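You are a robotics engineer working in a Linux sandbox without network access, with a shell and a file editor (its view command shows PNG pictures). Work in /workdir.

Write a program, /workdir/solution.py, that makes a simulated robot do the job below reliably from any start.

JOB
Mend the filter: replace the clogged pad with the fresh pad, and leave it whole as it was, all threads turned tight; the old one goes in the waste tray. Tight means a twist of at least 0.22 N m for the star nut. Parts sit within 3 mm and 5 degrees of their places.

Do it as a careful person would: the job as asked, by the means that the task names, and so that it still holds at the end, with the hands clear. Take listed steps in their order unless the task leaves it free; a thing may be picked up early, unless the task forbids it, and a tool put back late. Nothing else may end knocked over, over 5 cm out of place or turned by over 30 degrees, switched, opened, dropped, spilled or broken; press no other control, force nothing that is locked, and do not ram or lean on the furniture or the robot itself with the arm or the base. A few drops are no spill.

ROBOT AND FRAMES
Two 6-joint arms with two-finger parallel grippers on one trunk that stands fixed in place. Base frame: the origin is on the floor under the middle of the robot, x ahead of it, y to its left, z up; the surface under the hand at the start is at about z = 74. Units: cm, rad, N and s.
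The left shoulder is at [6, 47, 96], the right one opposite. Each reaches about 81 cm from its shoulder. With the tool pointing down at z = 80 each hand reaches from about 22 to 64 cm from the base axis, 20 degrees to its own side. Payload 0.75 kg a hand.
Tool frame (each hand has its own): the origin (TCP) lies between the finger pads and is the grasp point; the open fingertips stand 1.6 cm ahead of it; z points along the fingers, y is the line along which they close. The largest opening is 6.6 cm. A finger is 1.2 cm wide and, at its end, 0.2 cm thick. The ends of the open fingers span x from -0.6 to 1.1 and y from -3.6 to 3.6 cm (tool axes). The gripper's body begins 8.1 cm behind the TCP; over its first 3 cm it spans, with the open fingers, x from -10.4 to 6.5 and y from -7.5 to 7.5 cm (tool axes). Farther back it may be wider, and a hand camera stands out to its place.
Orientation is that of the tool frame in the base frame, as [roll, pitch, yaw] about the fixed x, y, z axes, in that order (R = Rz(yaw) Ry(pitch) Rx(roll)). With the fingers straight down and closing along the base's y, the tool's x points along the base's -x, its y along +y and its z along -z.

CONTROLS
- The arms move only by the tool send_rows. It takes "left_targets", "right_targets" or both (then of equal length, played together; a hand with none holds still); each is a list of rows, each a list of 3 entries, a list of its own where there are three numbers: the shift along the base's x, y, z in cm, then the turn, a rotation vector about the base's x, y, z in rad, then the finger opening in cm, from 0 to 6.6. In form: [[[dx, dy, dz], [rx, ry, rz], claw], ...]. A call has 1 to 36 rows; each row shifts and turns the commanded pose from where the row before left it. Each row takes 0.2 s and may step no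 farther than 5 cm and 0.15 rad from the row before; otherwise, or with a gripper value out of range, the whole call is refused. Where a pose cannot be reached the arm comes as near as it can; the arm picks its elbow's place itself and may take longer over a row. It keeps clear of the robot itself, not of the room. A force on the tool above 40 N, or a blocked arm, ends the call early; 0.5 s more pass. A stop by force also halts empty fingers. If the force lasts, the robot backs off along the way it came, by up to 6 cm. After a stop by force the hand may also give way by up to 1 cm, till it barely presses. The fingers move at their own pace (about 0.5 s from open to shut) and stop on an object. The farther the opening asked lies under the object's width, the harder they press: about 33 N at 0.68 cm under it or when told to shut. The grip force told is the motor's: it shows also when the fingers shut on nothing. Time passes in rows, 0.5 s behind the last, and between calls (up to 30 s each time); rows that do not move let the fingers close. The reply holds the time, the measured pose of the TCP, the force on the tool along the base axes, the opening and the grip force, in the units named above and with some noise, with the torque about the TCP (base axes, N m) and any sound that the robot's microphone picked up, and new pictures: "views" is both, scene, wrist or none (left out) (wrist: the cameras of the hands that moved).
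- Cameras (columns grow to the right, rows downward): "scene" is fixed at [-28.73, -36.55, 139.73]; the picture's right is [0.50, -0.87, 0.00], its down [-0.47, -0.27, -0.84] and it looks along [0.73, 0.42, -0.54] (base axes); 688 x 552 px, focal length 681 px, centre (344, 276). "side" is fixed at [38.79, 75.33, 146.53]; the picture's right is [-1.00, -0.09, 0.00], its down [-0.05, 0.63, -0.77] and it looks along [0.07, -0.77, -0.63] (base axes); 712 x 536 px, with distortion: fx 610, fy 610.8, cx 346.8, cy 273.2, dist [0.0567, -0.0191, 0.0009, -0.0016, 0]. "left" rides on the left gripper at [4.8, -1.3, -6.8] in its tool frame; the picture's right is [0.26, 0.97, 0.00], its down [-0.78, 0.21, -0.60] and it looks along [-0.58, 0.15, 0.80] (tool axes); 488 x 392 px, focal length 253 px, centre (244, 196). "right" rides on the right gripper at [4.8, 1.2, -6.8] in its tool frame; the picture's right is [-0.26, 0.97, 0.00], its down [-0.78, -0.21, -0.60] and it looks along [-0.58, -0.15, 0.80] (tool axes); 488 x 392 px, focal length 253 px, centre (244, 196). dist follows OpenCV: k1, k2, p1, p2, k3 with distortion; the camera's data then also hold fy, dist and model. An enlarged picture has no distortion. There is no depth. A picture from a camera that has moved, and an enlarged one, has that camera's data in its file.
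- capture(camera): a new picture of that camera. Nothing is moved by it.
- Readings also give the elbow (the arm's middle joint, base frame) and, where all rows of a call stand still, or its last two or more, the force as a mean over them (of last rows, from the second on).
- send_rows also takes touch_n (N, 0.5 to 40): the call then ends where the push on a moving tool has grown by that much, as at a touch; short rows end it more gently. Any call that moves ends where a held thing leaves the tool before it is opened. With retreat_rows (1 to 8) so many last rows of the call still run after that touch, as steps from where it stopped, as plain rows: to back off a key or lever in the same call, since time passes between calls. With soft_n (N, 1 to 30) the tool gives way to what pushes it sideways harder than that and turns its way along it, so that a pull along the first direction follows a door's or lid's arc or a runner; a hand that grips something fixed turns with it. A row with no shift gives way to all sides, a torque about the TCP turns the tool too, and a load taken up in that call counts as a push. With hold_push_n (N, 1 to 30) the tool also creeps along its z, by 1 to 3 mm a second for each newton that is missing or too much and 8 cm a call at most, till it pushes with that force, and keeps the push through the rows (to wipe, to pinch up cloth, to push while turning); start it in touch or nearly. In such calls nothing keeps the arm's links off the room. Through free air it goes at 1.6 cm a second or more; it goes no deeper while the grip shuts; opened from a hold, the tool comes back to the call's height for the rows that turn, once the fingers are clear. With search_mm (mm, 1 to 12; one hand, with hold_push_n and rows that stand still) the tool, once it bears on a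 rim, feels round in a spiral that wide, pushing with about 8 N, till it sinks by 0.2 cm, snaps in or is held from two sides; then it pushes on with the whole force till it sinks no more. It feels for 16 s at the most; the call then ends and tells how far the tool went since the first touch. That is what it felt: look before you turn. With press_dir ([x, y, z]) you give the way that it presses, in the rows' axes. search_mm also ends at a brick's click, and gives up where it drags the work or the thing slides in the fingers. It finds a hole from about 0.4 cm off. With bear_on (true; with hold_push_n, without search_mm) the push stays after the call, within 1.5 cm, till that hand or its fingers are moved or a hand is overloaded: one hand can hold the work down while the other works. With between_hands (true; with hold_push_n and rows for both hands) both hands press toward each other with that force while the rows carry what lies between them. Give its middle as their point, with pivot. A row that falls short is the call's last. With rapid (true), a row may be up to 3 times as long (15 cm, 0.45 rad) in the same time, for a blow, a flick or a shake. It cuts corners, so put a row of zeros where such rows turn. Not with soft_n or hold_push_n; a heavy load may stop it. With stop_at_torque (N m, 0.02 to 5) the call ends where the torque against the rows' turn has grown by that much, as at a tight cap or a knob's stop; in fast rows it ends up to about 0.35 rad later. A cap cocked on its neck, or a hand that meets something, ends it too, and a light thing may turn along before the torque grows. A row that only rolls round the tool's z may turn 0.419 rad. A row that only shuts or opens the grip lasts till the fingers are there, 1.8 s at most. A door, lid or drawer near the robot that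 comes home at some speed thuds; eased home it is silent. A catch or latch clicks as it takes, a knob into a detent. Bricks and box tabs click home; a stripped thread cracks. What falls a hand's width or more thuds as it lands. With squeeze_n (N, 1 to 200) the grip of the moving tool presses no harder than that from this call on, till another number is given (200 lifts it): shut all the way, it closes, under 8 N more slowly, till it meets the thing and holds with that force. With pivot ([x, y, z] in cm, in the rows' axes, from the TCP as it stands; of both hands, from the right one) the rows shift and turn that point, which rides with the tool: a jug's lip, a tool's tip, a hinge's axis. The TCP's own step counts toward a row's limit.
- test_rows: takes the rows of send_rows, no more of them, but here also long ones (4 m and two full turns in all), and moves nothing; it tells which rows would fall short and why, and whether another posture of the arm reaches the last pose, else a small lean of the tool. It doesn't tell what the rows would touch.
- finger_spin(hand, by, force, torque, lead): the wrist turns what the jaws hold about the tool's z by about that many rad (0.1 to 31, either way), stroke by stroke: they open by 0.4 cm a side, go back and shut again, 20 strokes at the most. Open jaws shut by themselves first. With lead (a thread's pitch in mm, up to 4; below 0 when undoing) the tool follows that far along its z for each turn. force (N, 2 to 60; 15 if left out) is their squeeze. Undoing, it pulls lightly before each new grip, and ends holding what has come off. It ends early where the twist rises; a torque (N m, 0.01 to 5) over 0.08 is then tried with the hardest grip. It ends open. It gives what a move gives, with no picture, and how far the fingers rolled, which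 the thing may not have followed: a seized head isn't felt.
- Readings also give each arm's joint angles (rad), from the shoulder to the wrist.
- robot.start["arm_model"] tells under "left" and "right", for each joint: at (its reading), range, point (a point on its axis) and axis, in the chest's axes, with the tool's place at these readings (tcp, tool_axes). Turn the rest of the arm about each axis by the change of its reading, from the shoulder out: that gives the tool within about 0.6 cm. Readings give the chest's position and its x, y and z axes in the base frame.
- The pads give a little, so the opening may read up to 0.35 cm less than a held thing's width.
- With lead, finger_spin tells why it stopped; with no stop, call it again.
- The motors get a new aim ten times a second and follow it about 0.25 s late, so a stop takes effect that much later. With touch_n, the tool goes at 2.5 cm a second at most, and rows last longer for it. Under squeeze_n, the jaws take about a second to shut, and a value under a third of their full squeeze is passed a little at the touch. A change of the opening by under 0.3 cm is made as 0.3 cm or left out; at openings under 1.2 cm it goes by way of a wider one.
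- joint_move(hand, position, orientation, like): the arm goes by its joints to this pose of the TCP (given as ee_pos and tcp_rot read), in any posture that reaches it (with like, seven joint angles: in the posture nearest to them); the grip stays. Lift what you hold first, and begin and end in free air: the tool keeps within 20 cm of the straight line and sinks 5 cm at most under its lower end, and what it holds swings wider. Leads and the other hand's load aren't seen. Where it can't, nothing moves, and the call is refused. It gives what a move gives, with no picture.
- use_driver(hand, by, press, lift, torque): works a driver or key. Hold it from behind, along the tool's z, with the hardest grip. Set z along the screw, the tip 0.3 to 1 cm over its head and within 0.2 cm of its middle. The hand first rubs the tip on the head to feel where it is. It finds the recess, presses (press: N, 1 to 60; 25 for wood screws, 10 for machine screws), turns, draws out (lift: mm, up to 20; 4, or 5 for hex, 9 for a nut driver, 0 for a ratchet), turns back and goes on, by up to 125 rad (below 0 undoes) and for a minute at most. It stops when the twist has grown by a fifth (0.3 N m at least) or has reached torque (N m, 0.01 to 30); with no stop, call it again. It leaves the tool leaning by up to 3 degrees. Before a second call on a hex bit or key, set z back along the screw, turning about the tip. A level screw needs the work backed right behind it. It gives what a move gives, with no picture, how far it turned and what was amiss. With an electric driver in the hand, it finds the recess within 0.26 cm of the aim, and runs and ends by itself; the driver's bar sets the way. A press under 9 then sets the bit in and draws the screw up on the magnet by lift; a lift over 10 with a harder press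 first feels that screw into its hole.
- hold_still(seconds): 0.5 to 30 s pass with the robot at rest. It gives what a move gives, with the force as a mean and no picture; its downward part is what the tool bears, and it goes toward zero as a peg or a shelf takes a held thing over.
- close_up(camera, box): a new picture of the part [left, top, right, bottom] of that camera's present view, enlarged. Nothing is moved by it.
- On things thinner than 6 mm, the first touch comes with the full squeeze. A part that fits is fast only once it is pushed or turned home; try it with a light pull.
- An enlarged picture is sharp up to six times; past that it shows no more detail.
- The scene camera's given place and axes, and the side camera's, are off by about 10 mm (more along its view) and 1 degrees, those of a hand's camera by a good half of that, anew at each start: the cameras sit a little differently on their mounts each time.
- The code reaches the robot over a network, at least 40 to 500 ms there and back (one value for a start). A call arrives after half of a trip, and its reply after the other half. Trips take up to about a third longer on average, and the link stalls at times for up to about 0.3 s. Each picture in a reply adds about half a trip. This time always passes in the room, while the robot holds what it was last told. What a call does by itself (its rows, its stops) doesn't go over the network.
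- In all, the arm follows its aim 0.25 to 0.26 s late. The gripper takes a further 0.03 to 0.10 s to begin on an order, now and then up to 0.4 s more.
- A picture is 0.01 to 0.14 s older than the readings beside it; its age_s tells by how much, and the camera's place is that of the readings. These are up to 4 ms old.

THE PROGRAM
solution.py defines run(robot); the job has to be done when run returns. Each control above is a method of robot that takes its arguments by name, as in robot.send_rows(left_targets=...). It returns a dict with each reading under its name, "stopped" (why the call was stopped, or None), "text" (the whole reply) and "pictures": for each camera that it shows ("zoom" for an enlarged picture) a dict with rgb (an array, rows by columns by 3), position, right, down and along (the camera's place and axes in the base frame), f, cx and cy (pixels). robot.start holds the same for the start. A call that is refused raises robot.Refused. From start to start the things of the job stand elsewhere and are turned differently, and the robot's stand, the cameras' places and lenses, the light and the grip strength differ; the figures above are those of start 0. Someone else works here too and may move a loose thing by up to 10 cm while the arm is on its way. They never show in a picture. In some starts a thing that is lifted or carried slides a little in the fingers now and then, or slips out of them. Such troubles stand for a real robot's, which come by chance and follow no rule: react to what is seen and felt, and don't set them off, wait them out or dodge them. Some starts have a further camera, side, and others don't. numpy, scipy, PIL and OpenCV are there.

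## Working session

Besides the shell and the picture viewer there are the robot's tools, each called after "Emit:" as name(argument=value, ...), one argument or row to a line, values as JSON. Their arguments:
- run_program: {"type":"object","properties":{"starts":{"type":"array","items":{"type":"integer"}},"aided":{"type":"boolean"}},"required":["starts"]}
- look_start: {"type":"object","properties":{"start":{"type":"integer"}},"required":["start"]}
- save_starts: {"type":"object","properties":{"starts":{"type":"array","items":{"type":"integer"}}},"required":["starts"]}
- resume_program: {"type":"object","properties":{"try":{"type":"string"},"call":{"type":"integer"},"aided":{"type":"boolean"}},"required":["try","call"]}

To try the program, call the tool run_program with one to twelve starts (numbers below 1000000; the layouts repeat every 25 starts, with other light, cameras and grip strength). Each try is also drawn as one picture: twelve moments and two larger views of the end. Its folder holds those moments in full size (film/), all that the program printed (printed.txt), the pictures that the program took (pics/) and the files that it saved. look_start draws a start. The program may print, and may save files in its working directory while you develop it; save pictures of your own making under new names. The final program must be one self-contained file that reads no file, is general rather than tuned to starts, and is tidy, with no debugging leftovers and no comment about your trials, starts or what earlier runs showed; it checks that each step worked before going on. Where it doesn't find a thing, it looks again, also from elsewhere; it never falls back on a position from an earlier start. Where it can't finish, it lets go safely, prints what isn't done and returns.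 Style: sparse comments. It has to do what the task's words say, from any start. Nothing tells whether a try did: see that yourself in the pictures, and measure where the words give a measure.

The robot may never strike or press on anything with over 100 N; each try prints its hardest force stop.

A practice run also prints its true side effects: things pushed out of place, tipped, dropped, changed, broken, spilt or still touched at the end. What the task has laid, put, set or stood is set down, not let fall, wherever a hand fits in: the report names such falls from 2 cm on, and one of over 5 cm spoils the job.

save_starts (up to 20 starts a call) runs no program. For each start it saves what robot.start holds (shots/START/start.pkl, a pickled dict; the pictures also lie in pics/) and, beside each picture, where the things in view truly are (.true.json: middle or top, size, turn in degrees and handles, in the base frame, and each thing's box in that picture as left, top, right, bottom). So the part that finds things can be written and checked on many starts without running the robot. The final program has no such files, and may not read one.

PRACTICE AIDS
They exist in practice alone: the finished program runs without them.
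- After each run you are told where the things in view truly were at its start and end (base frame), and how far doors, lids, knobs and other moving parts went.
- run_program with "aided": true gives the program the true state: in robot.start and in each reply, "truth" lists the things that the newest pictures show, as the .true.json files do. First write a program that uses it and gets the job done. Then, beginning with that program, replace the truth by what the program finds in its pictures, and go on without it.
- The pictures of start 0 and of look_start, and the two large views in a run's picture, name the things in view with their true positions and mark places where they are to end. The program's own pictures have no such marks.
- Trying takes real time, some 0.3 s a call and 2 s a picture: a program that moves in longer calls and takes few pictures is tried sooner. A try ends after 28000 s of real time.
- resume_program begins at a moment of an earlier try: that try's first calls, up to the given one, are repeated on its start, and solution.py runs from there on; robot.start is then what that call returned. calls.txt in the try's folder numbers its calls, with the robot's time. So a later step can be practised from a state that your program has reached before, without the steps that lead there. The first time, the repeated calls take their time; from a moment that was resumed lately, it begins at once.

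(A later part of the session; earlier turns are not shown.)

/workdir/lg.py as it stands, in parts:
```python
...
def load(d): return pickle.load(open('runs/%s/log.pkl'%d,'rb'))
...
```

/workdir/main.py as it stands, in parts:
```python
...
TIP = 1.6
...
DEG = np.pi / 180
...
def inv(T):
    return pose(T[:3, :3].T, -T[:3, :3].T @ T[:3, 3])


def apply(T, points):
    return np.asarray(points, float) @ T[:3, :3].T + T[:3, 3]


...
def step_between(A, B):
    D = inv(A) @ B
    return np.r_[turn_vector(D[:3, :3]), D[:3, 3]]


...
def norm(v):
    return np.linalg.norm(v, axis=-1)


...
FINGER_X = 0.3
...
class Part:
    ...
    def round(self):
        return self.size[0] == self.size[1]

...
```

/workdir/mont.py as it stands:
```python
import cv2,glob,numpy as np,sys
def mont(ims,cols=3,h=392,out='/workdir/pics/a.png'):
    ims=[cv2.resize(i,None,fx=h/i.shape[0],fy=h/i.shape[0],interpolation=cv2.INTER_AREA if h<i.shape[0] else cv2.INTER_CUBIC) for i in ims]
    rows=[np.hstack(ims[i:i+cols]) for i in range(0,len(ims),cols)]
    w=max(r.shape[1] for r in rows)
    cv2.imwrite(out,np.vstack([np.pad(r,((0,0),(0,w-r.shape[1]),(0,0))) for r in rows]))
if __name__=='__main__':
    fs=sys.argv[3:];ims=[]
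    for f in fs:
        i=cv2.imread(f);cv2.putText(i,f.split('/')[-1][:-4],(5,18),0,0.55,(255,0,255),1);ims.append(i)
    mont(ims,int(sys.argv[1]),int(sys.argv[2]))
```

```bash
cd /workdir && cat ov.py lg.py; sed -n '1,60p' runs/018_start35/trace.txt | grep -n "tray\|cal" | cut -c1-150; sed -n '166,178p;238,284p;294,316p' runs/018_start35/trace.txt | cut -c1-150
```

```text
"""ov.py RUN cols h fit#... : overlays"""
import sys,pickle
from devjob import *
from mont import mont
from lg import load
def view_of(log,f):
    pics=log[f[1]][2]['pictures'];v=View(list(pics.values())[0],f[2]);v.tool=f[3];v.clear=np.unpackbits(f[4]).reshape(v.clear.shape);return v
if __name__=='__main__':
    d=sys.argv[1];st,log=load(d);fits=pickle.load(open(f'runs/{d}/fits.pkl','rb'));ims=[]
    for a in sys.argv[4:]:
        if a[0]=='c':
            im=list(log[int(a[1:])][2]['pictures'].values())[0]['rgb'][...,::-1].copy();im=cv2.resize(im,None,fx=2,fy=2,interpolation=cv2.INTER_CUBIC);t=a
        else:
            f=fits[int(a)-1];im=draw(view_of(log,f),f[5],f[7]);t='%s %s %.2f'%(a,f[0],f[8])
        cv2.putText(im,t,(5,30),0,1,(255,0,255),2);ims.append(im)
    mont(ims,int(sys.argv[2]),int(sys.argv[3]))
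import pickle,sys,numpy as np
def load(d): return pickle.load(open('runs/%s/log.pkl'%d,'rb'))
if __name__=='__main__':
    st,log=load(sys.argv[1]);a,b=int(sys.argv[2]),int(sys.argv[3])
    for i,(n,k,r) in enumerate(log):
        if not a<=i<b: continue
        if n!='send_rows': print(i,n,k.get('camera',''));continue
        h='left' if 'left_targets' in k else 'right';t=k[h+'_targets']
        d=np.sum([x[0] for x in t],0);w=np.sum([x[1] for x in t],0)
        ex=[l for l in r['text'].split('\n') if l and not l.startswith(('left_','right_','time','chest','left joints','right joints'))]
        print(i,h[0],len(t),d.round(2),w.round(2),t[-1][2],'|',r[h+'_ee_pos'],r[h+'_contact_force'],r[h+'_ft_torque'][2],r[h+'_finger_gap'],{a:b for a,b in k.items() if 'targ' not in a} or '',*ex)
18:calibrate c8 left filter
19:  fit#17 c10 calibrate filter q0.69 s54 v0.98 [-0.9 -1.8 -0.1] [ 0.42 -0.33  0.01] 
20:  fit#18 c13 calibrate filter q0.68 s45 v0.89 [-1.7  0.  -0.3] [ 0.06 -0.51  0.03] 
21:  fit#19 c15 calibrate filter q0.58 s29 v0.94 [-0.3  0.2 -0.8] [-0.06  0.02 -0.19] 
22:  fit#20 c17 calibrate filter q0.72 s66 v0.86 [-0.2 -0.1  0.2] [0.04 0.04 0.04] 
23:  fit#21 c19 calibrate filter q0.69 s41 v0.81 [-0.2 -0.2 -0.1] [0.04 0.02 0.02] 
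24:  fit#22 c21 calibrate filter q0.74 s51 v0.93 [-0.2  0.1  0.1] [0.04 0.09 0.07] 
25:   cal [ 0.    0.21 -0.15 -1.85 -0.99 -1.64] [ 0.01  0.01  0.   -0.55  0.42  0.04] [1.05 0.44 1.54 0.32 0.43 0.88] 2
40:calibrate c27 right fresh pad
41:  fit#36 c29 calibrate fresh pad q0.71 s41 v1.00 [-1.6 -1.2 -0.1] [ 0.02 -0.02  0.  ] 
42:  fit#37 c32 calibrate fresh pad q0.74 s44 v1.00 [0.5 0.1 0.4] [-0.37 -0.06  0.17] 
43:  fit#38 c34 calibrate fresh pad q0.73 s43 v1.00 [-0.9 -0.2  0.1] [-0.04  0.04  0.01] 
44:  fit#39 c36 calibrate fresh pad q0.70 s52 v0.95 [-0.1 -0.2 -0.1] [ 0.02 -0.11 -0.02] 
45:  fit#40 c38 calibrate fresh pad q0.74 s52 v0.93 [-0.2 -0.3  0.1] [-0.01  0.06 -0.01] 
46:  fit#41 c40 calibrate fresh pad q0.73 s53 v0.95 [-0.4 -0.1  0. ] [ 0.04  0.07 -0.  ] 
47:   cal [ 0.   -0.06  0.24 -1.51 -0.58  2.94] [-0.   -0.   -0.    0.13  0.01  0.84] [0.51 0.35 0.43 0.94 0.43 0.54] 2
48:find c40 waste tray
49:  fit#42 c44 spot waste tray q0.11 s-18 v0.86 [-0.2 -0.1 -1.2] [-0.18 -0.86  0.23] 
50:  fit#43 c44 spot waste tray q0.11 s-18 v0.86 [-0.2 -0.1 -1.2] [-0.18 -0.86  0.23] 
51:  fit#44 c44 spot waste tray q0.62 s23 v0.94 [ 0.7 -0.   2.2] [-0.07  0.09 -0.11] 
52:  fit#45 c44 spot waste tray q0.59 s20 v0.95 [0.7 0.1 2.1] [-0.37 -0.01 -0.12] 
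53:  fit#46 c44 spot waste tray q0.21 s-6 v0.93 [ 0.2 -0.2  0.2] [-0.13 -0.44  0.1 ] 
54:  fit#47 c44 spot waste tray q0.59 s20 v0.94 [ 1.8 -0.3 -1.6] [-0.46 -1.64  0.21] 
55:  fit#48 c44 spot waste tray q0.20 s-6 v0.68 [-0.3  0.4  1.1] [ 0.39  0.41 -0.08] 
56:  fit#49 c44 spot waste tray q0.31 s1 v0.92 [ 0.  -0.6 -4.1] [-0.26 -0.53  0.25] 
57:  fit#50 c46 spot waste tray q0.41 s11 v0.88 [0.9 0.  0.1] [ 0.35 -0.47 -0.11] 
58:  fit#51 c46 spot waste tray q0.41 s11 v0.88 [0.9 0.  0.1] [ 0.35 -0.47 -0.11] 
59:  fit#52 c46 spot waste tray q0.48 s14 v0.83 [0.1 0.1 2.1] [-0.37  0.2  -0.11] TINT
60:  fit#53 c46 spot waste tray q0.42 s7 v0.67 [ 0.2  0.1 -1.5] [ 0.28  0.12 -0.06] 
recover c247
   !! c247 None []
       filter foot [42.8, 4.8, 79.7] -106.0 0
       fresh pad [39.1, -22.6, 74.4] 155.0 0
       collector plate [42.8, 4.8, 79.1] -106.0 0
       feed plate [42.7, 4.9, 80.5] -106.0 0
       coarse pad [42.8, 4.9, 81.6] -106.0 0
       head plate [34.9, 27.6, 75.8] -1.0 0
       star nut [33.3, 17.8, 75.1] -32.0 0
       star nut [47.1, 21.4, 75.1] 49.0 0
       clogged pad [42.8, 4.8, 77.9] -106.0 0
       waste tray [57.0, -25.0, 75.4] -90.0 0
pick c253 left coarse pad [50. 34. 74.]
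Trying again: the waste tray is not where it should be.
recover c320
   !! c320 None []
       filter foot [42.8, 4.8, 79.7] -106.0 0
       fresh pad [39.1, -22.6, 74.4] 155.0 0
       collector plate [43.7, 47.5, 74.7] -1.0 0
       feed plate [37.8, 37.5, 74.7] -1.0 0
       coarse pad [49.4, 33.7, 74.4] -91.0 0
       head plate [34.9, 27.6, 75.8] -1.0 0
       star nut [33.3, 17.8, 75.1] -32.0 0
       star nut [47.1, 21.4, 75.1] 49.0 0
       clogged pad [42.9, 4.8, 77.9] -106.0 0
       waste tray [57.0, -25.0, 75.4] -90.0 0
find c325 waste tray
  fit#180 c327 spot waste tray q0.28 s-2 v0.86 [ 0.1 -0.1  0.4] [-0.72 -0.28 -0.05] 
  fit#181 c327 spot waste tray q0.28 s-2 v0.86 [ 0.1 -0.1  0.4] [-0.72 -0.28 -0.05] 
  fit#182 c327 spot waste tray q0.39 s8 v0.78 [-0.1  0.2 -1.1] [0.11 0.33 0.16] 
  fit#183 c327 spot waste tray q0.24 s-6 v0.70 [0.4 0.2 0.6] [ 0.11 -0.25  0.13] 
  fit#184 c327 spot waste tray q0.37 s7 v0.76 [-0.6  0.2  3. ] [-0.51  0.33  0.11] 
  fit#185 c327 spot waste tray q0.36 s4 v0.43 [ 0.1 -0.1 -1.3] [ 0.33 -0.23 -0.04] 
  fit#186 c327 spot waste tray q0.23 s-7 v0.79 [-0.5  0.4  3.3] [-0.25 -0.32 -0.04] 
  fit#187 c327 spot waste tray q0.34 s4 v0.76 [-0.1  0.2 -1. ] [-0.27 -1.04  0.15] TINT
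  fit#188 c331 spot waste tray q0.26 s-4 v0.89 [0.1 0.3 2.7] [-0.22  0.1  -0.07] 
  fit#189 c331 spot waste tray q0.26 s-4 v0.89 [0.1 0.3 2.7] [-0.22  0.1  -0.07] 
  fit#190 c331 spot waste tray q0.54 s15 v0.89 [ 0.5 -0.3 -0.9] [-0.2   0.34 -0.17] 
  fit#191 c331 spot waste tray q0.59 s17 v0.81 [ 0.4 -0.9 -4.6] [-0.03  0.4  -0.18] 
  fit#192 c331 spot waste tray q0.50 s12 v0.80 [ 0.4 -0.7 -0.7] [ 0.24  0.24 -0.17] 
  fit#193 c331 spot waste tray q0.45 s10 v1.00 [ 0.6  0.  -0.9] [-0.14  0.38 -0.2 ] 
  fit#194 c331 spot waste tray q0.29 s-1 v0.85 [ 0.4 -0.8 -3. ] [ 0.13 -0.14 -0.1 ] 
  fit#195 c331 spot waste tray q0.20 s-3 v0.18 [-0.  -0.   0.6] [-0.    0.04  0.  ] 
  fit#196 c333 spot waste tray q0.44 s14 v0.87 [-0.7 -0.  -0.5] [-0.14 -0.59  0.26] 
  fit#197 c333 spot waste tray q0.44 s14 v0.87 [-0.7 -0.  -0.5] [-0.14 -0.59  0.26] 
  fit#198 c333 spot waste tray q0.48 s16 v0.83 [-0.5  0.2  2.9] [0.1  0.24 0.12] 
  fit#199 c333 spot waste tray q0.47 s14 v0.74 [-0.4  0.1 -1. ] [-0.36 -0.11  0.13] 
  fit#200 c333 spot waste tray q0.37 s7 v0.89 [-0.5  0.  -1.1] [0.36 0.26 0.12] 
  fit#201 c333 spot waste tray q0.42 s6 v0.41 [ 0.3  0.  -1. ] [ 0.31 -0.9   0.04] 
  fit#202 c333 spot waste tray q0.23 s-7 v0.83 [ 0.1 -0.2 -3. ] [-0.26 -0.51  0.01] 
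  fit#203 c333 spot waste tray q0.45 s9 v0.45 [0.4 0.1 2.9] [ 0.13 -0.96  0.01] 
discard c333
  fit#204 c335 spot waste tray q0.43 s13 v0.86 [-0.7  0.   0. ] [ 0.01 -0.09  0.05] 
  fit#205 c335 spot waste tray q0.43 s13 v0.86 [-0.7  0.   0. ] [ 0.01 -0.09  0.05] 
  fit#206 c335 spot waste tray q0.48 s17 v0.84 [-0.5  0.2 -1.1] [0.18 0.32 0.15] 
  fit#207 c335 spot waste tray q0.43 s13 v0.87 [-0.9  0.  -1. ] [-0.1   0.02  0.1 ] 
  fit#208 c335 spot waste tray q0.47 s14 v0.77 [-0.7 -0.1 -1. ] [-0.45  0.36  0.13] TINT
  fit#209 c335 spot waste tray q0.33 s4 v0.93 [-0.8  0.2 -1.1] [0.29 0.23 0.11] 
  fit#210 c335 spot waste tray q0.41 s6 v0.42 [ 0.2  0.  -1. ] [-0.11 -0.65  0.04] 
  fit#211 c335 spot waste tray q0.43 s8 v0.46 [ 0. -0. -1.] [ 0.02  0.04 -0.02] 
recover c347
   !! c347 None []
       filter foot [42.8, 4.8, 79.7] -106.0 0
       fresh pad [39.1, -22.6, 74.4] 155.0 0
       collector plate [43.7, 47.5, 74.7] -1.0 0
       feed plate [37.8, 37.5, 74.7] -1.0 0
       coarse pad [49.4, 33.7, 74.4] -91.0 0
       head plate [34.9, 27.6, 75.8] -1.0 0
       star nut [33.3, 17.8, 75.1] -32.0 0
       star nut [47.1, 21.4, 75.1] 49.0 0
       clogged pad [43.1, 5.8, 82.0] -105.0 42
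       waste tray [57.0, -25.0, 75.4] -90.0 0
put c350 left [30. 50. 74.]
find c360 clogged pad
survey c360 left clogged pad [30.5 49.9 74. ]
  fit#217 c366 survey clogged pad q0.71 s77 v1.00 [1.  0.7 0.7] [ 0.09  0.27 -0.17]  [30.8 49.6 73.8] tilt 1
  fit#218 c366 survey clogged pad q0.71 s76 v1.00 [0.9 0.7 0.7] [ 0.59  0.27 -1.66]  [30.8 49.6 73.8] tilt 1
  fit#219 c366 survey clogged pad q0.71 s76 v1.00 [1.  0.7 0.7] [-0.66  0.02 -1.66]  [30.8 49.6 73.8] tilt 1
  fit#220 c366 survey clogged pad q0.59 s13 v1.00 [ 1.2 -2.1  2.8] [-0.4  -0.25  0.07]  [41.4 37.5 74.1] tilt 2
  fit#221 c366 survey clogged pad q0.58 s14 v1.00 [ 3.   1.6 -0.8] [ 0.07 -0.15  0.17]  [40.7 38.9 75.7] tilt 3
  fit#222 c366 survey clogged pad q0.71 s76 v1.00 [  1.1   0.5 -15.3] [-0.25  0.36 -1.66]  [30.8 49.6 73.8] tilt 1
  fit#223 c366 survey clogged pad q0.72 s77 v1.00 [  1.1   0.5 -15.3] [-0.25  0.61 -0.17]  [30.8 49.6 73.8] tilt 1
   survey#1 -> True [30.8 49.6 74.3] tilt 0  {'([30.5, 49.4, 74.4], 0)'}
```

```bash
cd /workdir && python3 lg.py 018_start35 242 248 | cut -c1-220; python3 lg.py 018_start35 257 262 | cut -c1-220; python3 lg.py 018_start15 453 457 | cut -c1-220; python3 ov.py 018_start35 3 520 143 172 174 211 215 271
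```

```text
242 l 15 [  3.13  -0.69 -13.92] [-0.01 -0.02 -0.98] 6.6 | [43.0, 6.86, 84.41] [-0.3, -1.7, 2.6] 0.04 6.61 
243 capture left
244 l 3 [ 0.44 -0.45  0.34] [-0.01 -0.01  0.02] 6.6 | [43.31, 6.64, 84.36] [-8.5, 8.3, 0.1] -0.07 6.61 
245 l 5 [-0.22  0.28 -1.74] [0.01 0.01 0.  ] 6.6 | [43.25, 6.65, 82.96] [-0.8, 0.8, 2.6] -0.03 6.61 
246 l 2 [0. 0. 0.] [0. 0. 0.] 0.0 | [43.24, 6.75, 82.79] [-0.1, -0.3, 2.5] -0.03 5.72 
247 capture scene
257 l 3 [ 0.85 -0.09  0.3 ] [-0.01 -0.02  0.01] 6.6 | [42.46, 3.73, 84.14] [-8.3, 9.4, 1.4] -0.02 6.61 
258 l 4 [-0.16  0.37 -1.55] [0.01 0.01 0.  ] 6.6 | [42.37, 4.01, 82.78] [-5.6, 5.8, 1.9] -0.09 6.61 
259 l 3 [ 0.44 -0.64  2.07] [-0.04 -0.03  0.  ] 6.6 | [42.76, 3.58, 83.58] [0.5, -1.5, -2.3] -0.06 6.61 
260 l 3 [-0.5   0.34 -0.7 ] [ 0.02  0.01 -0.  ] 6.6 | [42.5, 3.9, 82.8] [9.5, -11.2, -1.6] -0.09 6.61 
261 l 2 [0. 0. 0.] [0. 0. 0.] 0.0 | [42.46, 3.89, 82.83] [7.6, -9.4, -0.1] 0.0 5.72 
453 l 10 [  2.2    0.29 -14.18] [ 0.01  0.02 -0.02] 6.6 | [47.06, 47.75, 78.29] [0.9, -0.9, 2.2] 0.03 6.61 
454 capture left
455 l 7 [ 0.82 -0.32 -1.69] [ 0.   -0.02 -0.  ] 6.6 | [47.51, 47.66, 76.5] [-2.8, 0.4, 2.2] -0.05 6.61 
456 capture scene
```

View /workdir/pics/a.png

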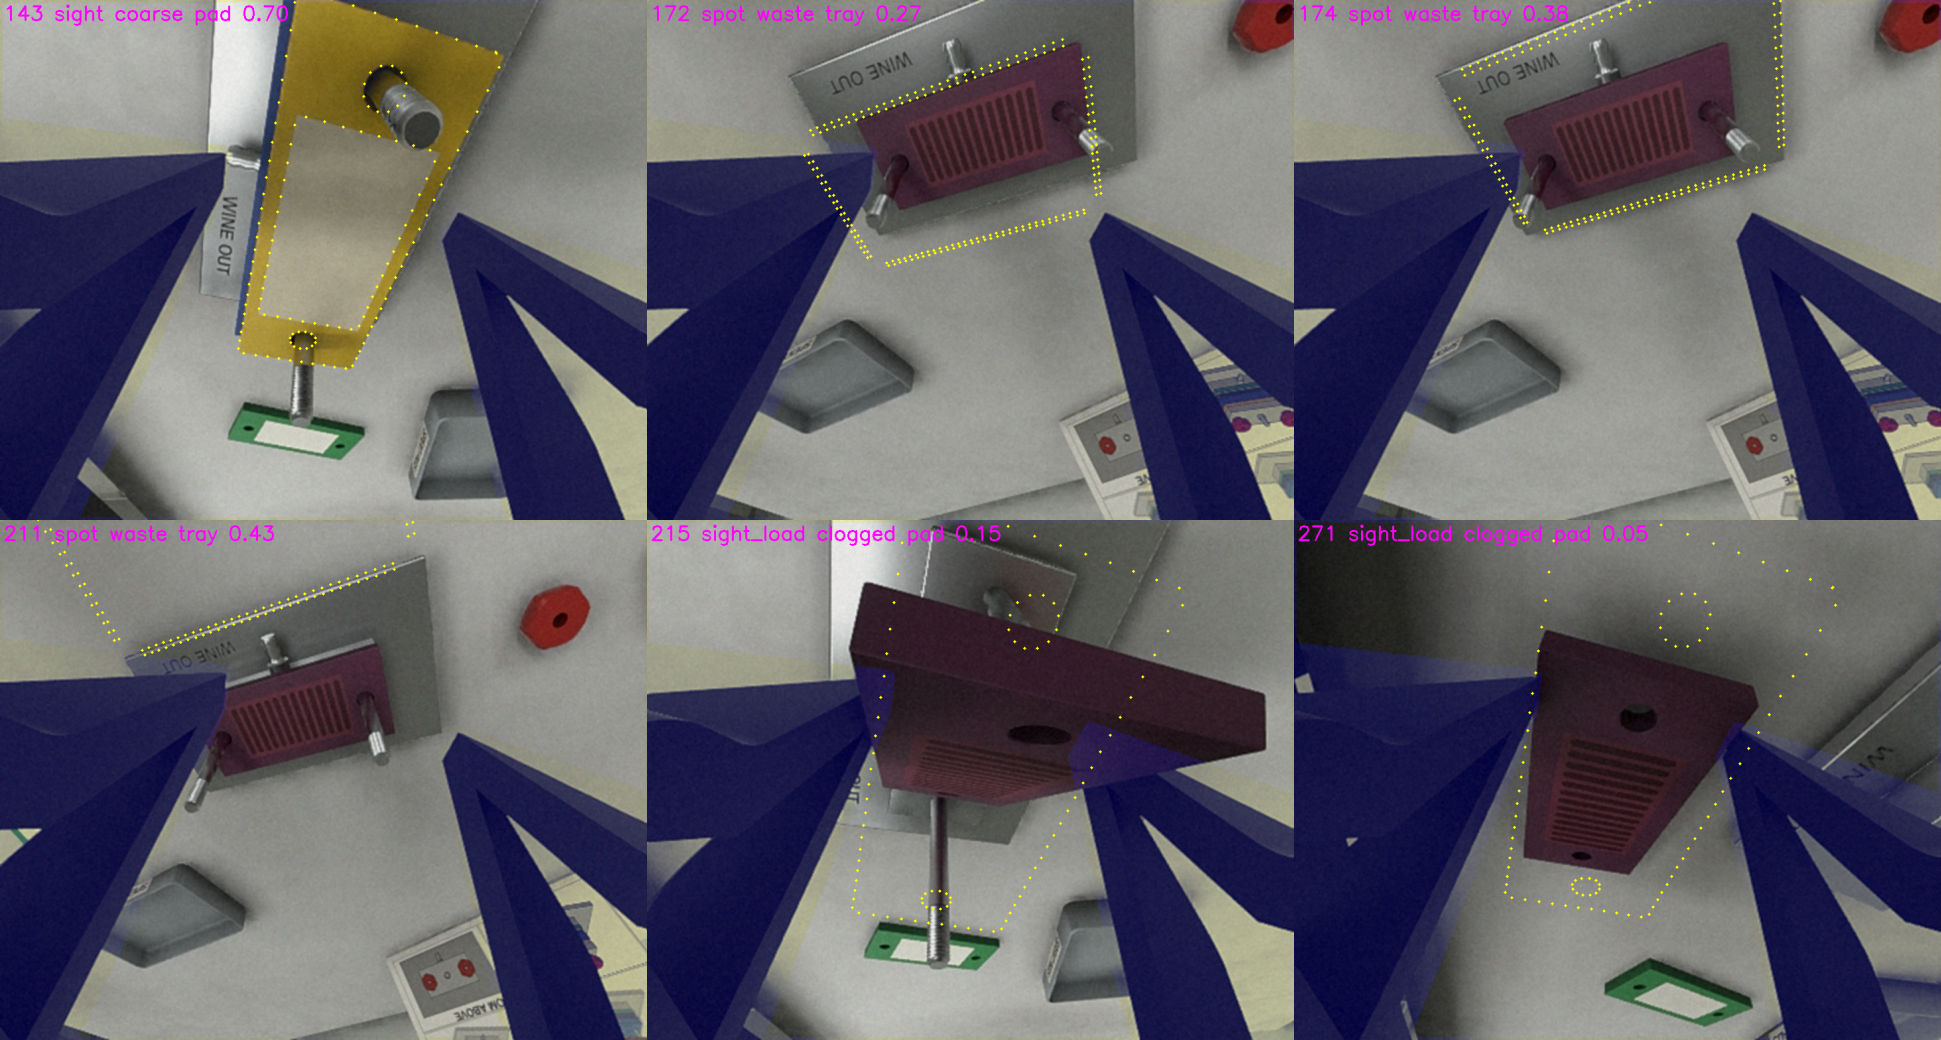

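```bash
cd /workdir && cat > gd.py <<'E'
import pickle,glob,sys,collections
from devjob import *
D=collections.defaultdict(list)
for d in sorted(glob.glob('runs/%s_start*'%sys.argv[1])):
    fits=pickle.load(open(d+'/fits.pkl','rb'));prev=None;n=0
    for i,f in enumerate(fits):
        if f[0].startswith('sight_load') and not f[0].endswith('-'):
            if prev and prev[0].startswith('sight ') and f[8]>.6 and 'nut' not in f[0] and i<450:
                tip=apply(inv(f[7])@f[3],(FINGER_X,0,TIP));D[f[0][11:],prev[7][2,3]>76].append(round(tip[2],2))
            st=step_between(f[6],f[7])
            if prev and prev[0].startswith('sight_load') and prev[1]!=f[1] and (f[8]<.55 or norm(st[3:])>.3) and 'nut' not in f[0]:print(d,i+1,f[0],'%.2f'%f[8],(st[:3]/DEG).round(0),st[3:])
        prev=f
for k,v in D.items():print(k,sorted(map(float,v))[:16])
E
python3 gd.py 018; for r in runs/018_start*; do echo $r $(grep -v 'fit#' $r/trace.txt | awk '/pick.*filter$/{name=$4} /   try 11/{a++} /   try 9/{b++} /   seat/{printf "%s:%d/%d ",substr(name,1,3),a,b; a=0;b=0}') ; done; grep -h "pull" runs/018_start*/trace.txt | awk '{printf "%d:%.2f ",$2,$4}'
```

```text
runs/018_start35 215 sight_load clogged pad 0.15 [ 0. -2. -1.] [ 0.19 -0.03  0.2 ]
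runs/018_start35 271 sight_load clogged pad 0.05 [-0.  0. -1.] [-0.09  0.05  0.02]
('head plate', np.True_) [0.08, 0.14, 0.16, 0.17, 0.26, 0.26, 0.29, 0.29, 0.31, 0.32, 0.33, 0.35]
('coarse pad', np.True_) [0.1, 0.11, 0.13, 0.16, 0.18, 0.18, 0.19, 0.2, 0.24, 0.26, 0.39]
('feed plate', np.True_) [0.02, 0.17, 0.21, 0.22, 0.23, 0.23, 0.24, 0.27, 0.34, 0.36, 0.38, 0.39]
('collector plate', np.True_) [0.07, 0.07, 0.14, 0.16, 0.18, 0.22, 0.23, 0.25, 0.27, 0.28, 0.33, 0.34]
('clogged pad', np.True_) [-0.03, 0.13, 0.16, 0.16, 0.16, 0.16, 0.19, 0.23, 0.27, 0.28, 0.29, 0.43]
('clogged pad', np.False_) [-0.12, -0.03, -0.02, 0.01, 0.02, 0.02, 0.02, 0.02, 0.03, 0.04, 0.04, 0.04, 0.04, 0.04, 0.05, 0.05]
('fresh pad', np.False_) [-0.04, -0.04, -0.02, -0.02, -0.02, -0.01, -0.01, -0.01, 0.0, -0.0, -0.0, -0.0, -0.0, 0.0, 0.01, 0.01]
('collector plate', np.False_) [0.13, 0.18, 0.22, 0.25, 0.3, 0.41, 0.42]
('feed plate', np.False_) [0.16, 0.2, 0.21, 0.22, 0.26, 0.32, 0.32, 0.34]
('coarse pad', np.False_) [0.1, 0.14, 0.16, 0.17, 0.2, 0.23, 0.26]
('head plate', np.False_) [0.19, 0.23, 0.24, 0.29, 0.31, 0.34, 0.34, 0.43]
runs/018_start11 fre:1/2 col:1/2 fee:1/1 coa:1/1 hea:1/1 sta:1/0 sta:2/0
runs/018_start15 fre:1/3 col:1/1 fee:1/1 coa:1/3 hea:1/1 sta:1/0 sta:1/0
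runs/018_start18 fre:1/1 col:1/1 fee:1/1 coa:1/1 hea:1/1 sta:1/0 sta:1/0
runs/018_start20 fre:1/1 col:2/1 fee:1/1 coa:1/1 hea:1/1 sta:1/0 sta:1/0
runs/018_start27 fre:1/1 col:3/1 fee:1/1 coa:1/1 hea:1/1 sta:1/0 sta:1/0
runs/018_start34 fre:1/1 col:1/1 fee:1/2 coa:1/1 hea:1/1 sta:1/0 sta:1/0
runs/018_start35 fre:1/1 col:1/1 fee:1/1 coa:1/1 hea:1/1 sta:1/0 sta:7/0
runs/018_start38 fre:1/6 col:1/1 fee:1/1 coa:1/6 hea:1/1 sta:1/0 sta:1/0
runs/018_start41
runs/018_start42
runs/018_start48 fre:1/1 col:1/1 fee:1/1 coa:1/1 hea:1/3 sta:6/0 sta:1/0
runs/018_start49 fre:1/1 col:1/2 fee:2/1 coa:1/1 hea:1/3 sta:1/0 sta:1/0
7:0.83 7:0.80 7:0.62 7:0.92 6:0.13 7:0.73 6:0.06 7:0.91 7:0.94 7:0.75 7:0.67 7:0.62 7:0.70 7:0.59 7:0.04 8:0.46 7:0.50 7:0.76 7:0.86 6:0.04 7:0.66 7:0.49 7:0.60 7:1.62 5:0.02 6:0.03 7:0.81 4:0.14 5:0.14 6:0.12 7:0.69 7:0.80 7:0.35 
```

```bash
cd /workdir && python3 - <<'E'
import re,glob
for f in sorted(glob.glob('runs/018_start*/trace.txt')):
    L=open(f).read().split('\n');out=[]
    for i,l in enumerate(L):
        if l.startswith('   halt'):
            h=[x for x in L[:i] if x.startswith('   stroke')][-1].split()[1]
            y0=eval(l[l.rindex('['):]);j=i+1;t=[]
            while L[j].startswith('      ') and '[' in L[j]:
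                t.append(L[j].split()[1]);y1=eval(L[j][L[j].rindex('['):]);j+=1
            out.append('h%s %s d%s'%(h,','.join(x[1:] for x in t),[int(b-a) for a,b in zip(y0,y1)]))
    print(f[5:17],' | '.join(out))
E
grep -h "refine_studs\|sight_load -" runs/018_start*/trace.txt | awk '{print $3,$5}' | sort | uniq -c | awk '{printf "%s:%s×%s ",$2=="sight_load"?"L":"R",$3,$1}'; echo; grep -h "survey#" runs/018_start*/trace.txt | cut -c1-170
```

```text
018_start11/ h0.03 .32,.35,.38,.44,.43,.42,.51 d[0, -10, 0] | h0.04 .39,.46,.51 d[0, 0, -3] | h0.03 .25,.24,.32,.39,.43,.38,.43,.5 d[0, -7, 0]
018_start15/ h0.11 .44,.47 d[0, 0, -1] | h0.10 .39,.42,.46,.49 d[0, -4, 0] | h0.26 .46,.48 d[0, 0, -1]
018_start18/ h-0.01 .32,.29,.28,.32,.34,.41,.4,.47 d[0, -3, 0] | h0.15 .41,.44,.47 d[0, 0, -4] | h0.23 .34,.42,.42,.44,.52 d[0, -6, 0]
018_start20/ h0.07 .32,.34,.37,.39,.42,.41,.46,.53 d[0, 0, -11] | h0.10 .37,.36,.39,.35,.46,.49 d[0, -8, 0] | h0.09 .36,.47 d[0, 1, -1]
018_start27/ h0.04 .31,.41,.46,.41,.46,.47 d[0, 0, -8] | h-0.06 .35,.33,.37,.39,.41,.42,.44,.51 d[0, -8, 0] | h0.16 .41,.52 d[0, 0, -1]
018_start34/ h0.13 .16,.52 d[0, 0, 0] | h0.16 .43,.61 d[0, -1, 0] | h0.03 .41,.44,.39,.34,.38,.43,.5 d[0, 0, -2]
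018_start35/ h-0.05 .31,.31,.32,.39,.48 d[0, -7, 0] | h-0.00 .31,.38,.41,.18,.35,.37,.27,.35,.37,.4 d[0, 0, -6] | h-0.01 .45,.47 d[0, -2, 0]
018_start38/ h0.08 .18,.54 d[0, 0, -1] | h0.06 .34,.44,.45,.48 d[0, 355, 0] | h0.05 .36,.29,.27,.23,.29,.45,.43,.49 d[0, 0, -3]
018_start41/ 
018_start42/ 
018_start48/ h0.04 .29,.37,.37,.39,.33,.43,.45,.49 d[0, 0, -10] | h0.08 .32,.35,.4,.45,.45,.5 d[0, -7, 0] | h0.36 .26,.3,.33,.3,.36,.38,.4,.35,.39,.38 d[0, 0, -13]
018_start49/ h0.02 .34,.37,.34,.4,.41,.5 d[0, 0, -9] | h0.03 .34,.42,.42,.44,.4,.52 d[0, -7, 0] | h-0.04 .38,.47 d[0, 0, -1]
R:q0.39×1 R:q0.44×1 R:q0.45×1 R:q0.46×1 R:q0.47×2 R:q0.48×2 R:q0.49×1 R:q0.50×1 R:q0.52×1 R:q0.53×1 R:q0.54×2 R:q0.55×1 R:q0.58×2 R:q0.60×2 R:q0.61×2 R:q0.62×6 R:q0.63×6 R:q0.64×5 R:q0.65×5 R:q0.66×2 R:q0.67×7 R:q0.68×3 R:q0.69×2 R:q0.70×5 R:q0.71×1 R:q0.72×2 R:q0.73×2 R:q0.74×4 R:q0.75×4 R:q0.76×2 R:q0.78×1 R:q0.79×3 R:q0.80×1 R:q0.81×1 R:q0.83×1 L:q0.00×11 L:q0.41×1 L:q0.44×1 L:q0.47×1 L:q0.51×2 L:q0.55×1 L:q0.57×2 L:q0.59×2 L:q0.60×2 L:q0.61×1 L:q0.62×3 L:q0.63×2 L:q0.65×1 L:q0.66×5 L:q0.67×1 L:q0.68×2 L:q0.69×4 L:q0.70×3 L:q0.71×2 L:q0.73×2 L:q0.74×4 L:q0.75×3 L:q0.77×1 L:q0.78×3 L:q0.79×2 L:q0.80×1 L:q0.81×2 L:q0.84×2 L:q0.85×1 L:q0.88×1 L:q0.89×2 L:q0.91×1 L:q0.92×1 L:q0.93×2 L:q0.94×3 L:q0.95×2 
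   survey#2 -> True [58.5 42.6 74.4] tilt 0  {'([59.0, 42.3, 74.4], 0)'}
   survey#2 -> True [58.5 42.6 74.4] tilt 0  {'([59.0, 42.3, 74.4], 0)'}
   survey#1 -> True [39.8 26.  75. ] tilt 0  {'([47.7, 23.6, 75.1], 0)', '([39.5, 25.7, 75.1], 0)'}
   survey#2 -> True [29.  29.5 74.7] tilt 0  {'([28.8, 29.3, 75.8], 0)'}
   survey#2 -> True [32.5 -4.3 74.5] tilt 0  {'([33.4, -3.8, 74.4], 0)'}
   survey#2 -> True [32.5 -4.3 74.5] tilt 0  {'([33.4, -3.8, 74.4], 0)'}
   survey#2 -> True [38.3 31.9 74.2] tilt 0  {'([37.7, 31.9, 74.4], 0)'}
   survey#2 -> True [38.3 31.9 74.2] tilt 0  {'([37.7, 31.9, 74.4], 0)'}
   survey#1 -> True [30.8 49.6 74.3] tilt 0  {'([30.5, 49.4, 74.4], 0)'}
   survey#2 -> True [30.   5.6 74.3] tilt 0  {'([29.3, 5.1, 74.4], 0)'}
   survey#3 -> True [28.2  2.5 74.4] tilt 0  {'([27.4, 2.0, 74.4], 0)'}
   survey#1 -> True [27.6  8.  74.3] tilt 0  {'([28.9, 8.2, 74.4], 0)'}
   survey#2 -> True [28.   6.  74.2] tilt 0  {'([29.3, 6.2, 74.4], 0)'}
   survey#3 -> True [30.   5.8 74.2] tilt 0  {'([31.2, 6.0, 74.4], 0)'}
   survey#5 -> True [33.9 11.6 75.1] tilt 8  {'([35.2, 11.9, 75.2], 172)'}
   survey#5 -> True [33.9 11.6 75.1] tilt 8  {'([35.2, 11.9, 75.2], 172)'}
```

```bash
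cd /workdir && grep -h "   try 9.5\|   seat" runs/018_start{38,48,49,15}/trace.txt | grep -v "^   seat" | cut -c1-130 | head -44; for s in 35 48; do grep -A45 "^thread" runs/018_start$s/trace.txt | grep -B9 "try 11.5.*85\.[3-9])" | grep "refine\|try\|sight_load -" | tail -12 | cut -c1-150; done; grep -h "refine_studs" runs/018_start{35,48}/trace.txt | tail -22 | grep -v "s1[0-9] " | cut -c1-100; python3 - <<'E'
import pickle,glob,collections,re
c=collections.Counter()
for f in glob.glob('runs/018_start*/log.pkl'):
    if '41' in f or '42' in f: continue
    for n,k,r in pickle.load(open(f,'rb'))[1]:
        for l in r['text'].split('\n'):
            if re.search('sound|heard|crack|thud|click',l):c[re.sub(r'[-\d.]+','#',l)[:90]]+=1
print(c)
E
```

```text
   try 9.5 [0. 0.] [-0.17  0.07  0.33] [0.6, 1.7, 5.9] (array([-0.1,  0.2]), 0.0, 82.9)
   try 9.5 [0. 0.] [-0.06  0.08  0.01] [1.6, 0.1, 14.2] (array([0. , 0.2]), 0.0, 83.4)
   try 9.5 [0. 0.] [-0.1   0.08 -0.  ] [0.7, 0.2, 13.3] (array([0. , 0.2]), 0.0, 83.4)
   try 9.5 [0.18 0.  ] [-0.22 -0.02  0.01] [-0.6, 1.3, 14.5] (array([-0.1,  0.1]), 0.0, 83.5)
   try 9.5 [-0.18  0.  ] [0.06 0.02 0.01] [1.6, 1.2, 13.2] (array([0.2, 0.1]), 0.0, 83.4)
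   try 9.5 [0.   0.18] [-0.02 -0.22  0.86] [0.6, -1.0, 2.1] (array([ 0.1, -0.1]), 0.0, 82.5)
   try 9.5 [0. 0.] [-0.07  0.03  0.86] [1.8, -0.9, 1.6] (array([0. , 0.2]), 0.0, 82.6)
   try 9.5 [0. 0.] [ 0.03 -0.02  1.39] [2.7, -2.1, 0.7] (array([0.2, 0.1]), 0.0, 82.1)
   try 9.5 [0. 0.] [-0.07  0.05 -0.01] [0.8, -1.7, 15.2] (array([0. , 0.2]), 0.0, 83.4)
   try 9.5 [0. 0.] [-0.13  0.05 -0.01] [1.9, -0.7, 14.1] (array([0. , 0.2]), 0.0, 83.4)
   try 9.5 [0. 0.] [-0.09  0.04  0.01] [-2.8, 3.0, 14.0] (array([0. , 0.2]), 0.0, 83.4)
   try 9.5 [0.18 0.  ] [-0.18  0.05 -0.03] [-3.8, 3.6, 13.0] (array([-0.1,  0.2]), 0.0, 83.4)
   try 9.5 [-0.18  0.  ] [ 0.03 -0.02  0.02] [1.4, -1.0, 14.4] (array([0.1, 0.1]), 0.0, 83.4)
   try 9.5 [0.   0.18] [ 0.   -0.16  0.85] [1.5, -1.4, 2.4] (array([0.1, 0. ]), 0.0, 82.5)
   try 9.5 [0. 0.] [ 0.02 -0.03  0.69] [-3.2, 3.2, -0.7] (array([0.1, 0. ]), 0.0, 82.8)
   try 9.5 [0. 0.] [0.12 0.03 0.83] [1.8, -0.4, 2.4] (array([0.1, 0.1]), 0.0, 82.2)
   try 9.5 [0. 0.] [ 0.05 -0.02  0.9 ] [1.0, -0.3, 2.1] (array([0.1, 0. ]), 0.0, 82.4)
   try 9.5 [0. 0.] [ 0.02 -0.08  1.06] [-0.2, 0.1, 1.2] (array([0.1, 0. ]), 0.0, 82.3)
   try 9.5 [0. 0.] [ 0.01 -0.07  1.01] [1.1, -1.3, 2.2] (array([0., 0.]), 0.0, 81.5)
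   try 9.5 [0. 0.] [-0.04 -0.06  0.28] [-1.6, 0.4, 9.1] (array([-0.2,  0. ]), 0.0, 82.1)
   try 9.5 [0. 0.] [-0.12 -0.05 -0.08] [-3.7, 3.7, 16.1] (array([-0.2,  0. ]), 0.0, 83.4)
   try 9.5 [0. 0.] [ 0.   -0.04  0.81] [0.9, -1.0, 0.3] (array([0., 0.]), 0.0, 82.5)
   try 9.5 [0. 0.] [-0.01 -0.03  0.65] [-0.7, 0.2, 2.2] (array([-0.1,  0. ]), 0.0, 82.8)
   try 9.5 [0. 0.] [-0.09  0.09  0.04] [-0.5, 0.4, 16.2] (array([-0.2,  0.1]), 0.0, 83.4)
   try 9.5 [0. 0.] [-0.04 -0.05  0.76] [-0.4, 0.6, 1.3] (array([-0.1,  0. ]), 0.0, 82.7)
   try 9.5 [0. 0.] [ 0.07 -0.04  0.93] [-0.9, 0.4, 1.3] (array([0., 0.]), 0.0, 82.5)
   try 9.5 [0. 0.] [ 0.02 -0.13  1.08] [0.8, 0.2, 1.7] (array([-0.1, -0.1]), 0.0, 82.4)
   try 9.5 [0. 0.] [0.06 0.1  0.05] [-0.8, 2.4, 13.8] (array([0. , 0.1]), 0.0, 83.4)
   try 9.5 [0. 0.] [-0.05  0.07  0.21] [-0.7, -0.1, 7.4] (array([0. , 0.1]), 0.0, 83.0)
   try 9.5 [0. 0.] [-0.03  0.06  0.84] [0.7, -0.5, 0.2] (array([0. , 0.1]), 0.0, 82.6)
   try 9.5 [0. 0.] [-0.16  0.14 -0.09] [0.5, -1.0, 14.4] (array([0. , 0.2]), 1.0, 83.4)
   try 9.5 [0. 0.] [-0.03  0.02 -0.1 ] [-7.7, 4.8, 10.0] (array([0.1, 0.1]), 1.0, 83.4)
   try 9.5 [0. 0.] [0.02 0.   0.78] [1.6, 0.1, 2.6] (array([0.2, 0. ]), 1.0, 82.6)
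   try 9.5 [0. 0.] [-0.13 -0.01  0.75] [0.7, -0.4, 2.0] (array([0., 0.]), 1.0, 82.7)
   try 9.5 [0. 0.] [-0.05  0.01  0.96] [-1.0, 1.0, 1.7] (array([ 0.1, -0.1]), 1.0, 82.4)
   try 9.5 [0. 0.] [-0.02  0.05 -0.04] [0.1, -0.2, 14.2] (array([0.2, 0. ]), 0.0, 83.4)
   try 9.5 [0. 0.] [-0.03  0.09 -0.03] [1.5, 0.3, 13.4] (array([0.2, 0.1]), 1.0, 83.5)
   try 9.5 [0. 0.] [-0.03 -0.    0.83] [2.6, -1.7, 2.6] (array([0.1, 0. ]), 1.0, 82.2)
   try 9.5 [0. 0.] [-0.06 -0.01  0.99] [-0.5, 0.0, 2.5] (array([ 0.1, -0.1]), 1.0, 82.1)
  fit#579 c4185 sight_load - q0.69 s33 v0.69 [-0.4  0.1 -0.2] [ 0.13 -0.11  0.08] 
  fit#580 c4185 refine_studs - q0.70 s5 v1.00 [ 0.  0. -0.] [ 0.05 -0.09 -0.  ] 
   try 11.5 [0. 0.] [ 0.02 -0.11  0.29] [6.4, -7.7, 6.0] (array([-0.12,  0.09]), 15.0, 85.3)
   try 11.5 [0. 0.] [ 0.06 -0.06  0.22] [8.9, -8.8, 4.0] (array([-0.02,  0.19]), 32.0, 85.4)
   try 11.5 [0.18 0.  ] [-0.23  0.1   0.17] [3.9, -6.9, 11.0] (array([-0.32,  0.39]), 30.0, 85.4)
   try 11.5 [-0.18  0.  ] [0.22 0.05 0.18] [3.4, -4.3, 9.2] (array([0.08, 0.29]), 29.0, 85.5)
   try 11.5 [0.   0.18] [-0.19 -0.03  0.19] [1.7, -0.9, 6.0] (array([-0.32,  0.19]), 30.0, 85.5)
   try 11.5 [-0.   -0.18] [-0.09  0.17  0.17] [2.6, -4.4, 9.8] (array([-0.22,  0.39]), 31.0, 85.5)
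  fit#250 c611 sight_load - q0.73 s29 v0.44 [ 0.1 -0.5 -0.4] [-0.1   0.44  0.04] 
  fit#251 c611 refine_studs - q0.39 s1 v1.00 [-0. -0. -0.] [-0.15  0.14 -0.  ] 
   try 11.5 [0. 0.] [-0.03  0.02 -0.04] [1.1, -1.4, 13.1] (array([-0.11, -0.35]), 29.0, 85.4)
   try 11.5 [0. 0.] [-0.13  0.05 -0.02] [1.6, -0.2, 15.3] (array([-0.21, -0.35]), 29.0, 85.5)
   try 11.5 [0.18 0.  ] [-0.41  0.09  0.01] [2.4, -0.6, 13.1] (array([-0.51, -0.25]), 29.0, 85.4)
   try 11.5 [-0.18  0.  ] [-0.    0.12  0.  ] [0.1, 0.0, 12.8] (array([-0.01, -0.25]), 29.0, 85.4)
   try 11.5 [0.   0.18] [-0.15 -0.08 -0.03] [0.9, -0.5, 12.2] (array([-0.21, -0.45]), 29.0, 85.5)
  fit#456 c3912 refine_studs - q0.62 s8 v1.00 [-0.   0.1 -0.2] [0.07 0.04 0.02] 
  fit#464 c3953 refine_studs - q0.62 s8 v1.00 [ 0.  -0.   0.2] [ 0.   -0.03  0.01] 
  fit#482 c4011 refine_studs - q0.67 s9 v1.00 [-0.  0.  0.] [0.04 0.04 0.02] 
  fit#491 c4040 refine_studs - q0.66 s9 v1.00 [-0.   0.1  0.1] [ 0.09 -0.01  0.03] 
  fit#508 c4072 refine_studs - q0.65 s8 v1.00 [ 0.  -0.  -0.1] [ 0.01 -0.05  0.03] 
  fit#529 c4085 refine_studs - q0.75 s5 v1.00 [0. 0. 0.] [ 0.02 -0.04 -0.  ] 
  fit#580 c4185 refine_studs - q0.70 s5 v1.00 [ 0.  0. -0.] [ 0.05 -0.09 -0.  ] 
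  fit#174 c356 refine_studs - q0.54 s6 v1.00 [-0.  0. -0.] [0.01 0.01 0.03] 
  fit#182 c382 refine_studs - q0.61 s8 v1.00 [ 0. -0. -0.] [-0.04 -0.01  0.03] 
  fit#191 c434 refine_studs - q0.65 s8 v1.00 [-0.   0.   0.1] [0.01 0.03 0.03] 
  fit#200 c484 refine_studs - q0.64 s8 v1.00 [-0.   0.   0.1] [0.   0.01 0.03] 
  fit#212 c535 refine_studs - q0.54 s6 v1.00 [-0.   0.   0.1] [-0.02  0.    0.02] 
  fit#230 c598 refine_studs - q0.67 s9 v1.00 [-0.  -0.   0.2] [-0.01  0.05 -0.01] 
  fit#251 c611 refine_studs - q0.39 s1 v1.00 [-0. -0. -0.] [-0.15  0.14 -0.  ] 
  fit#314 c750 refine_studs - q0.62 s4 v1.00 [ 0.  0. -0.] [0.19 0.   0.  ] 
Counter({'heard: thud': 2})
```

```bash
cd /workdir && grep -n "fresh pad" runs/018_start38/trace.txt | grep "sight fresh\|survey#" | tail -4 | cut -c1-110; grep -n "survey#5" runs/018_start38/trace.txt | head -1; a=$(grep "sight fresh" runs/018_start38/trace.txt | head -1 | sed 's/.*fit#\([0-9]*\).*/\1/'); python3 - <<'E'
import pickle,cv2,numpy as np
from mont import mont
from lg import load
st,log=load('018_start38');fits=pickle.load(open('runs/018_start38/fits.pkl','rb'))
F=[f for f in fits if f[0]=='sight fresh pad'];S=pickle.load(open('runs/018_start38/surveys.pkl','rb'))
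ims=[list(log[f[1]][2]['pictures'].values())[0]['rgb'] for f in (F[0],F[-2],F[-1])]+[v[0] for v in S[-1]['views']]
mont([cv2.resize(i[...,::-1],None,fx=1.5,fy=1.5,interpolation=cv2.INTER_CUBIC) for i in ims],3,500)
E
```

```text
734:  fit#431 c7579 sight fresh pad q0.83 s66 v0.95 [ 0.  -0.1  0.1] [ 0.02  0.06 -0.09] 
741:  fit#435 c7676 sight fresh pad q0.83 s67 v0.96 [ 0.1 -0.2  0.1] [ 0.02  0.04 -0.07] 
786:  fit#458 c7732 sight fresh pad q0.82 s68 v1.00 [-0.1  0.2 -0.1] [0.25 0.04 0.02] 
809:  fit#470 c7790 sight fresh pad q0.78 s56 v1.00 [ 0.1 -0.   0.4] [-0.06  0.02  0.01] 
779:   survey#5 -> True [33.9 11.6 75.1] tilt 8  {'([35.2, 11.9, 75.2], 172)'}
```

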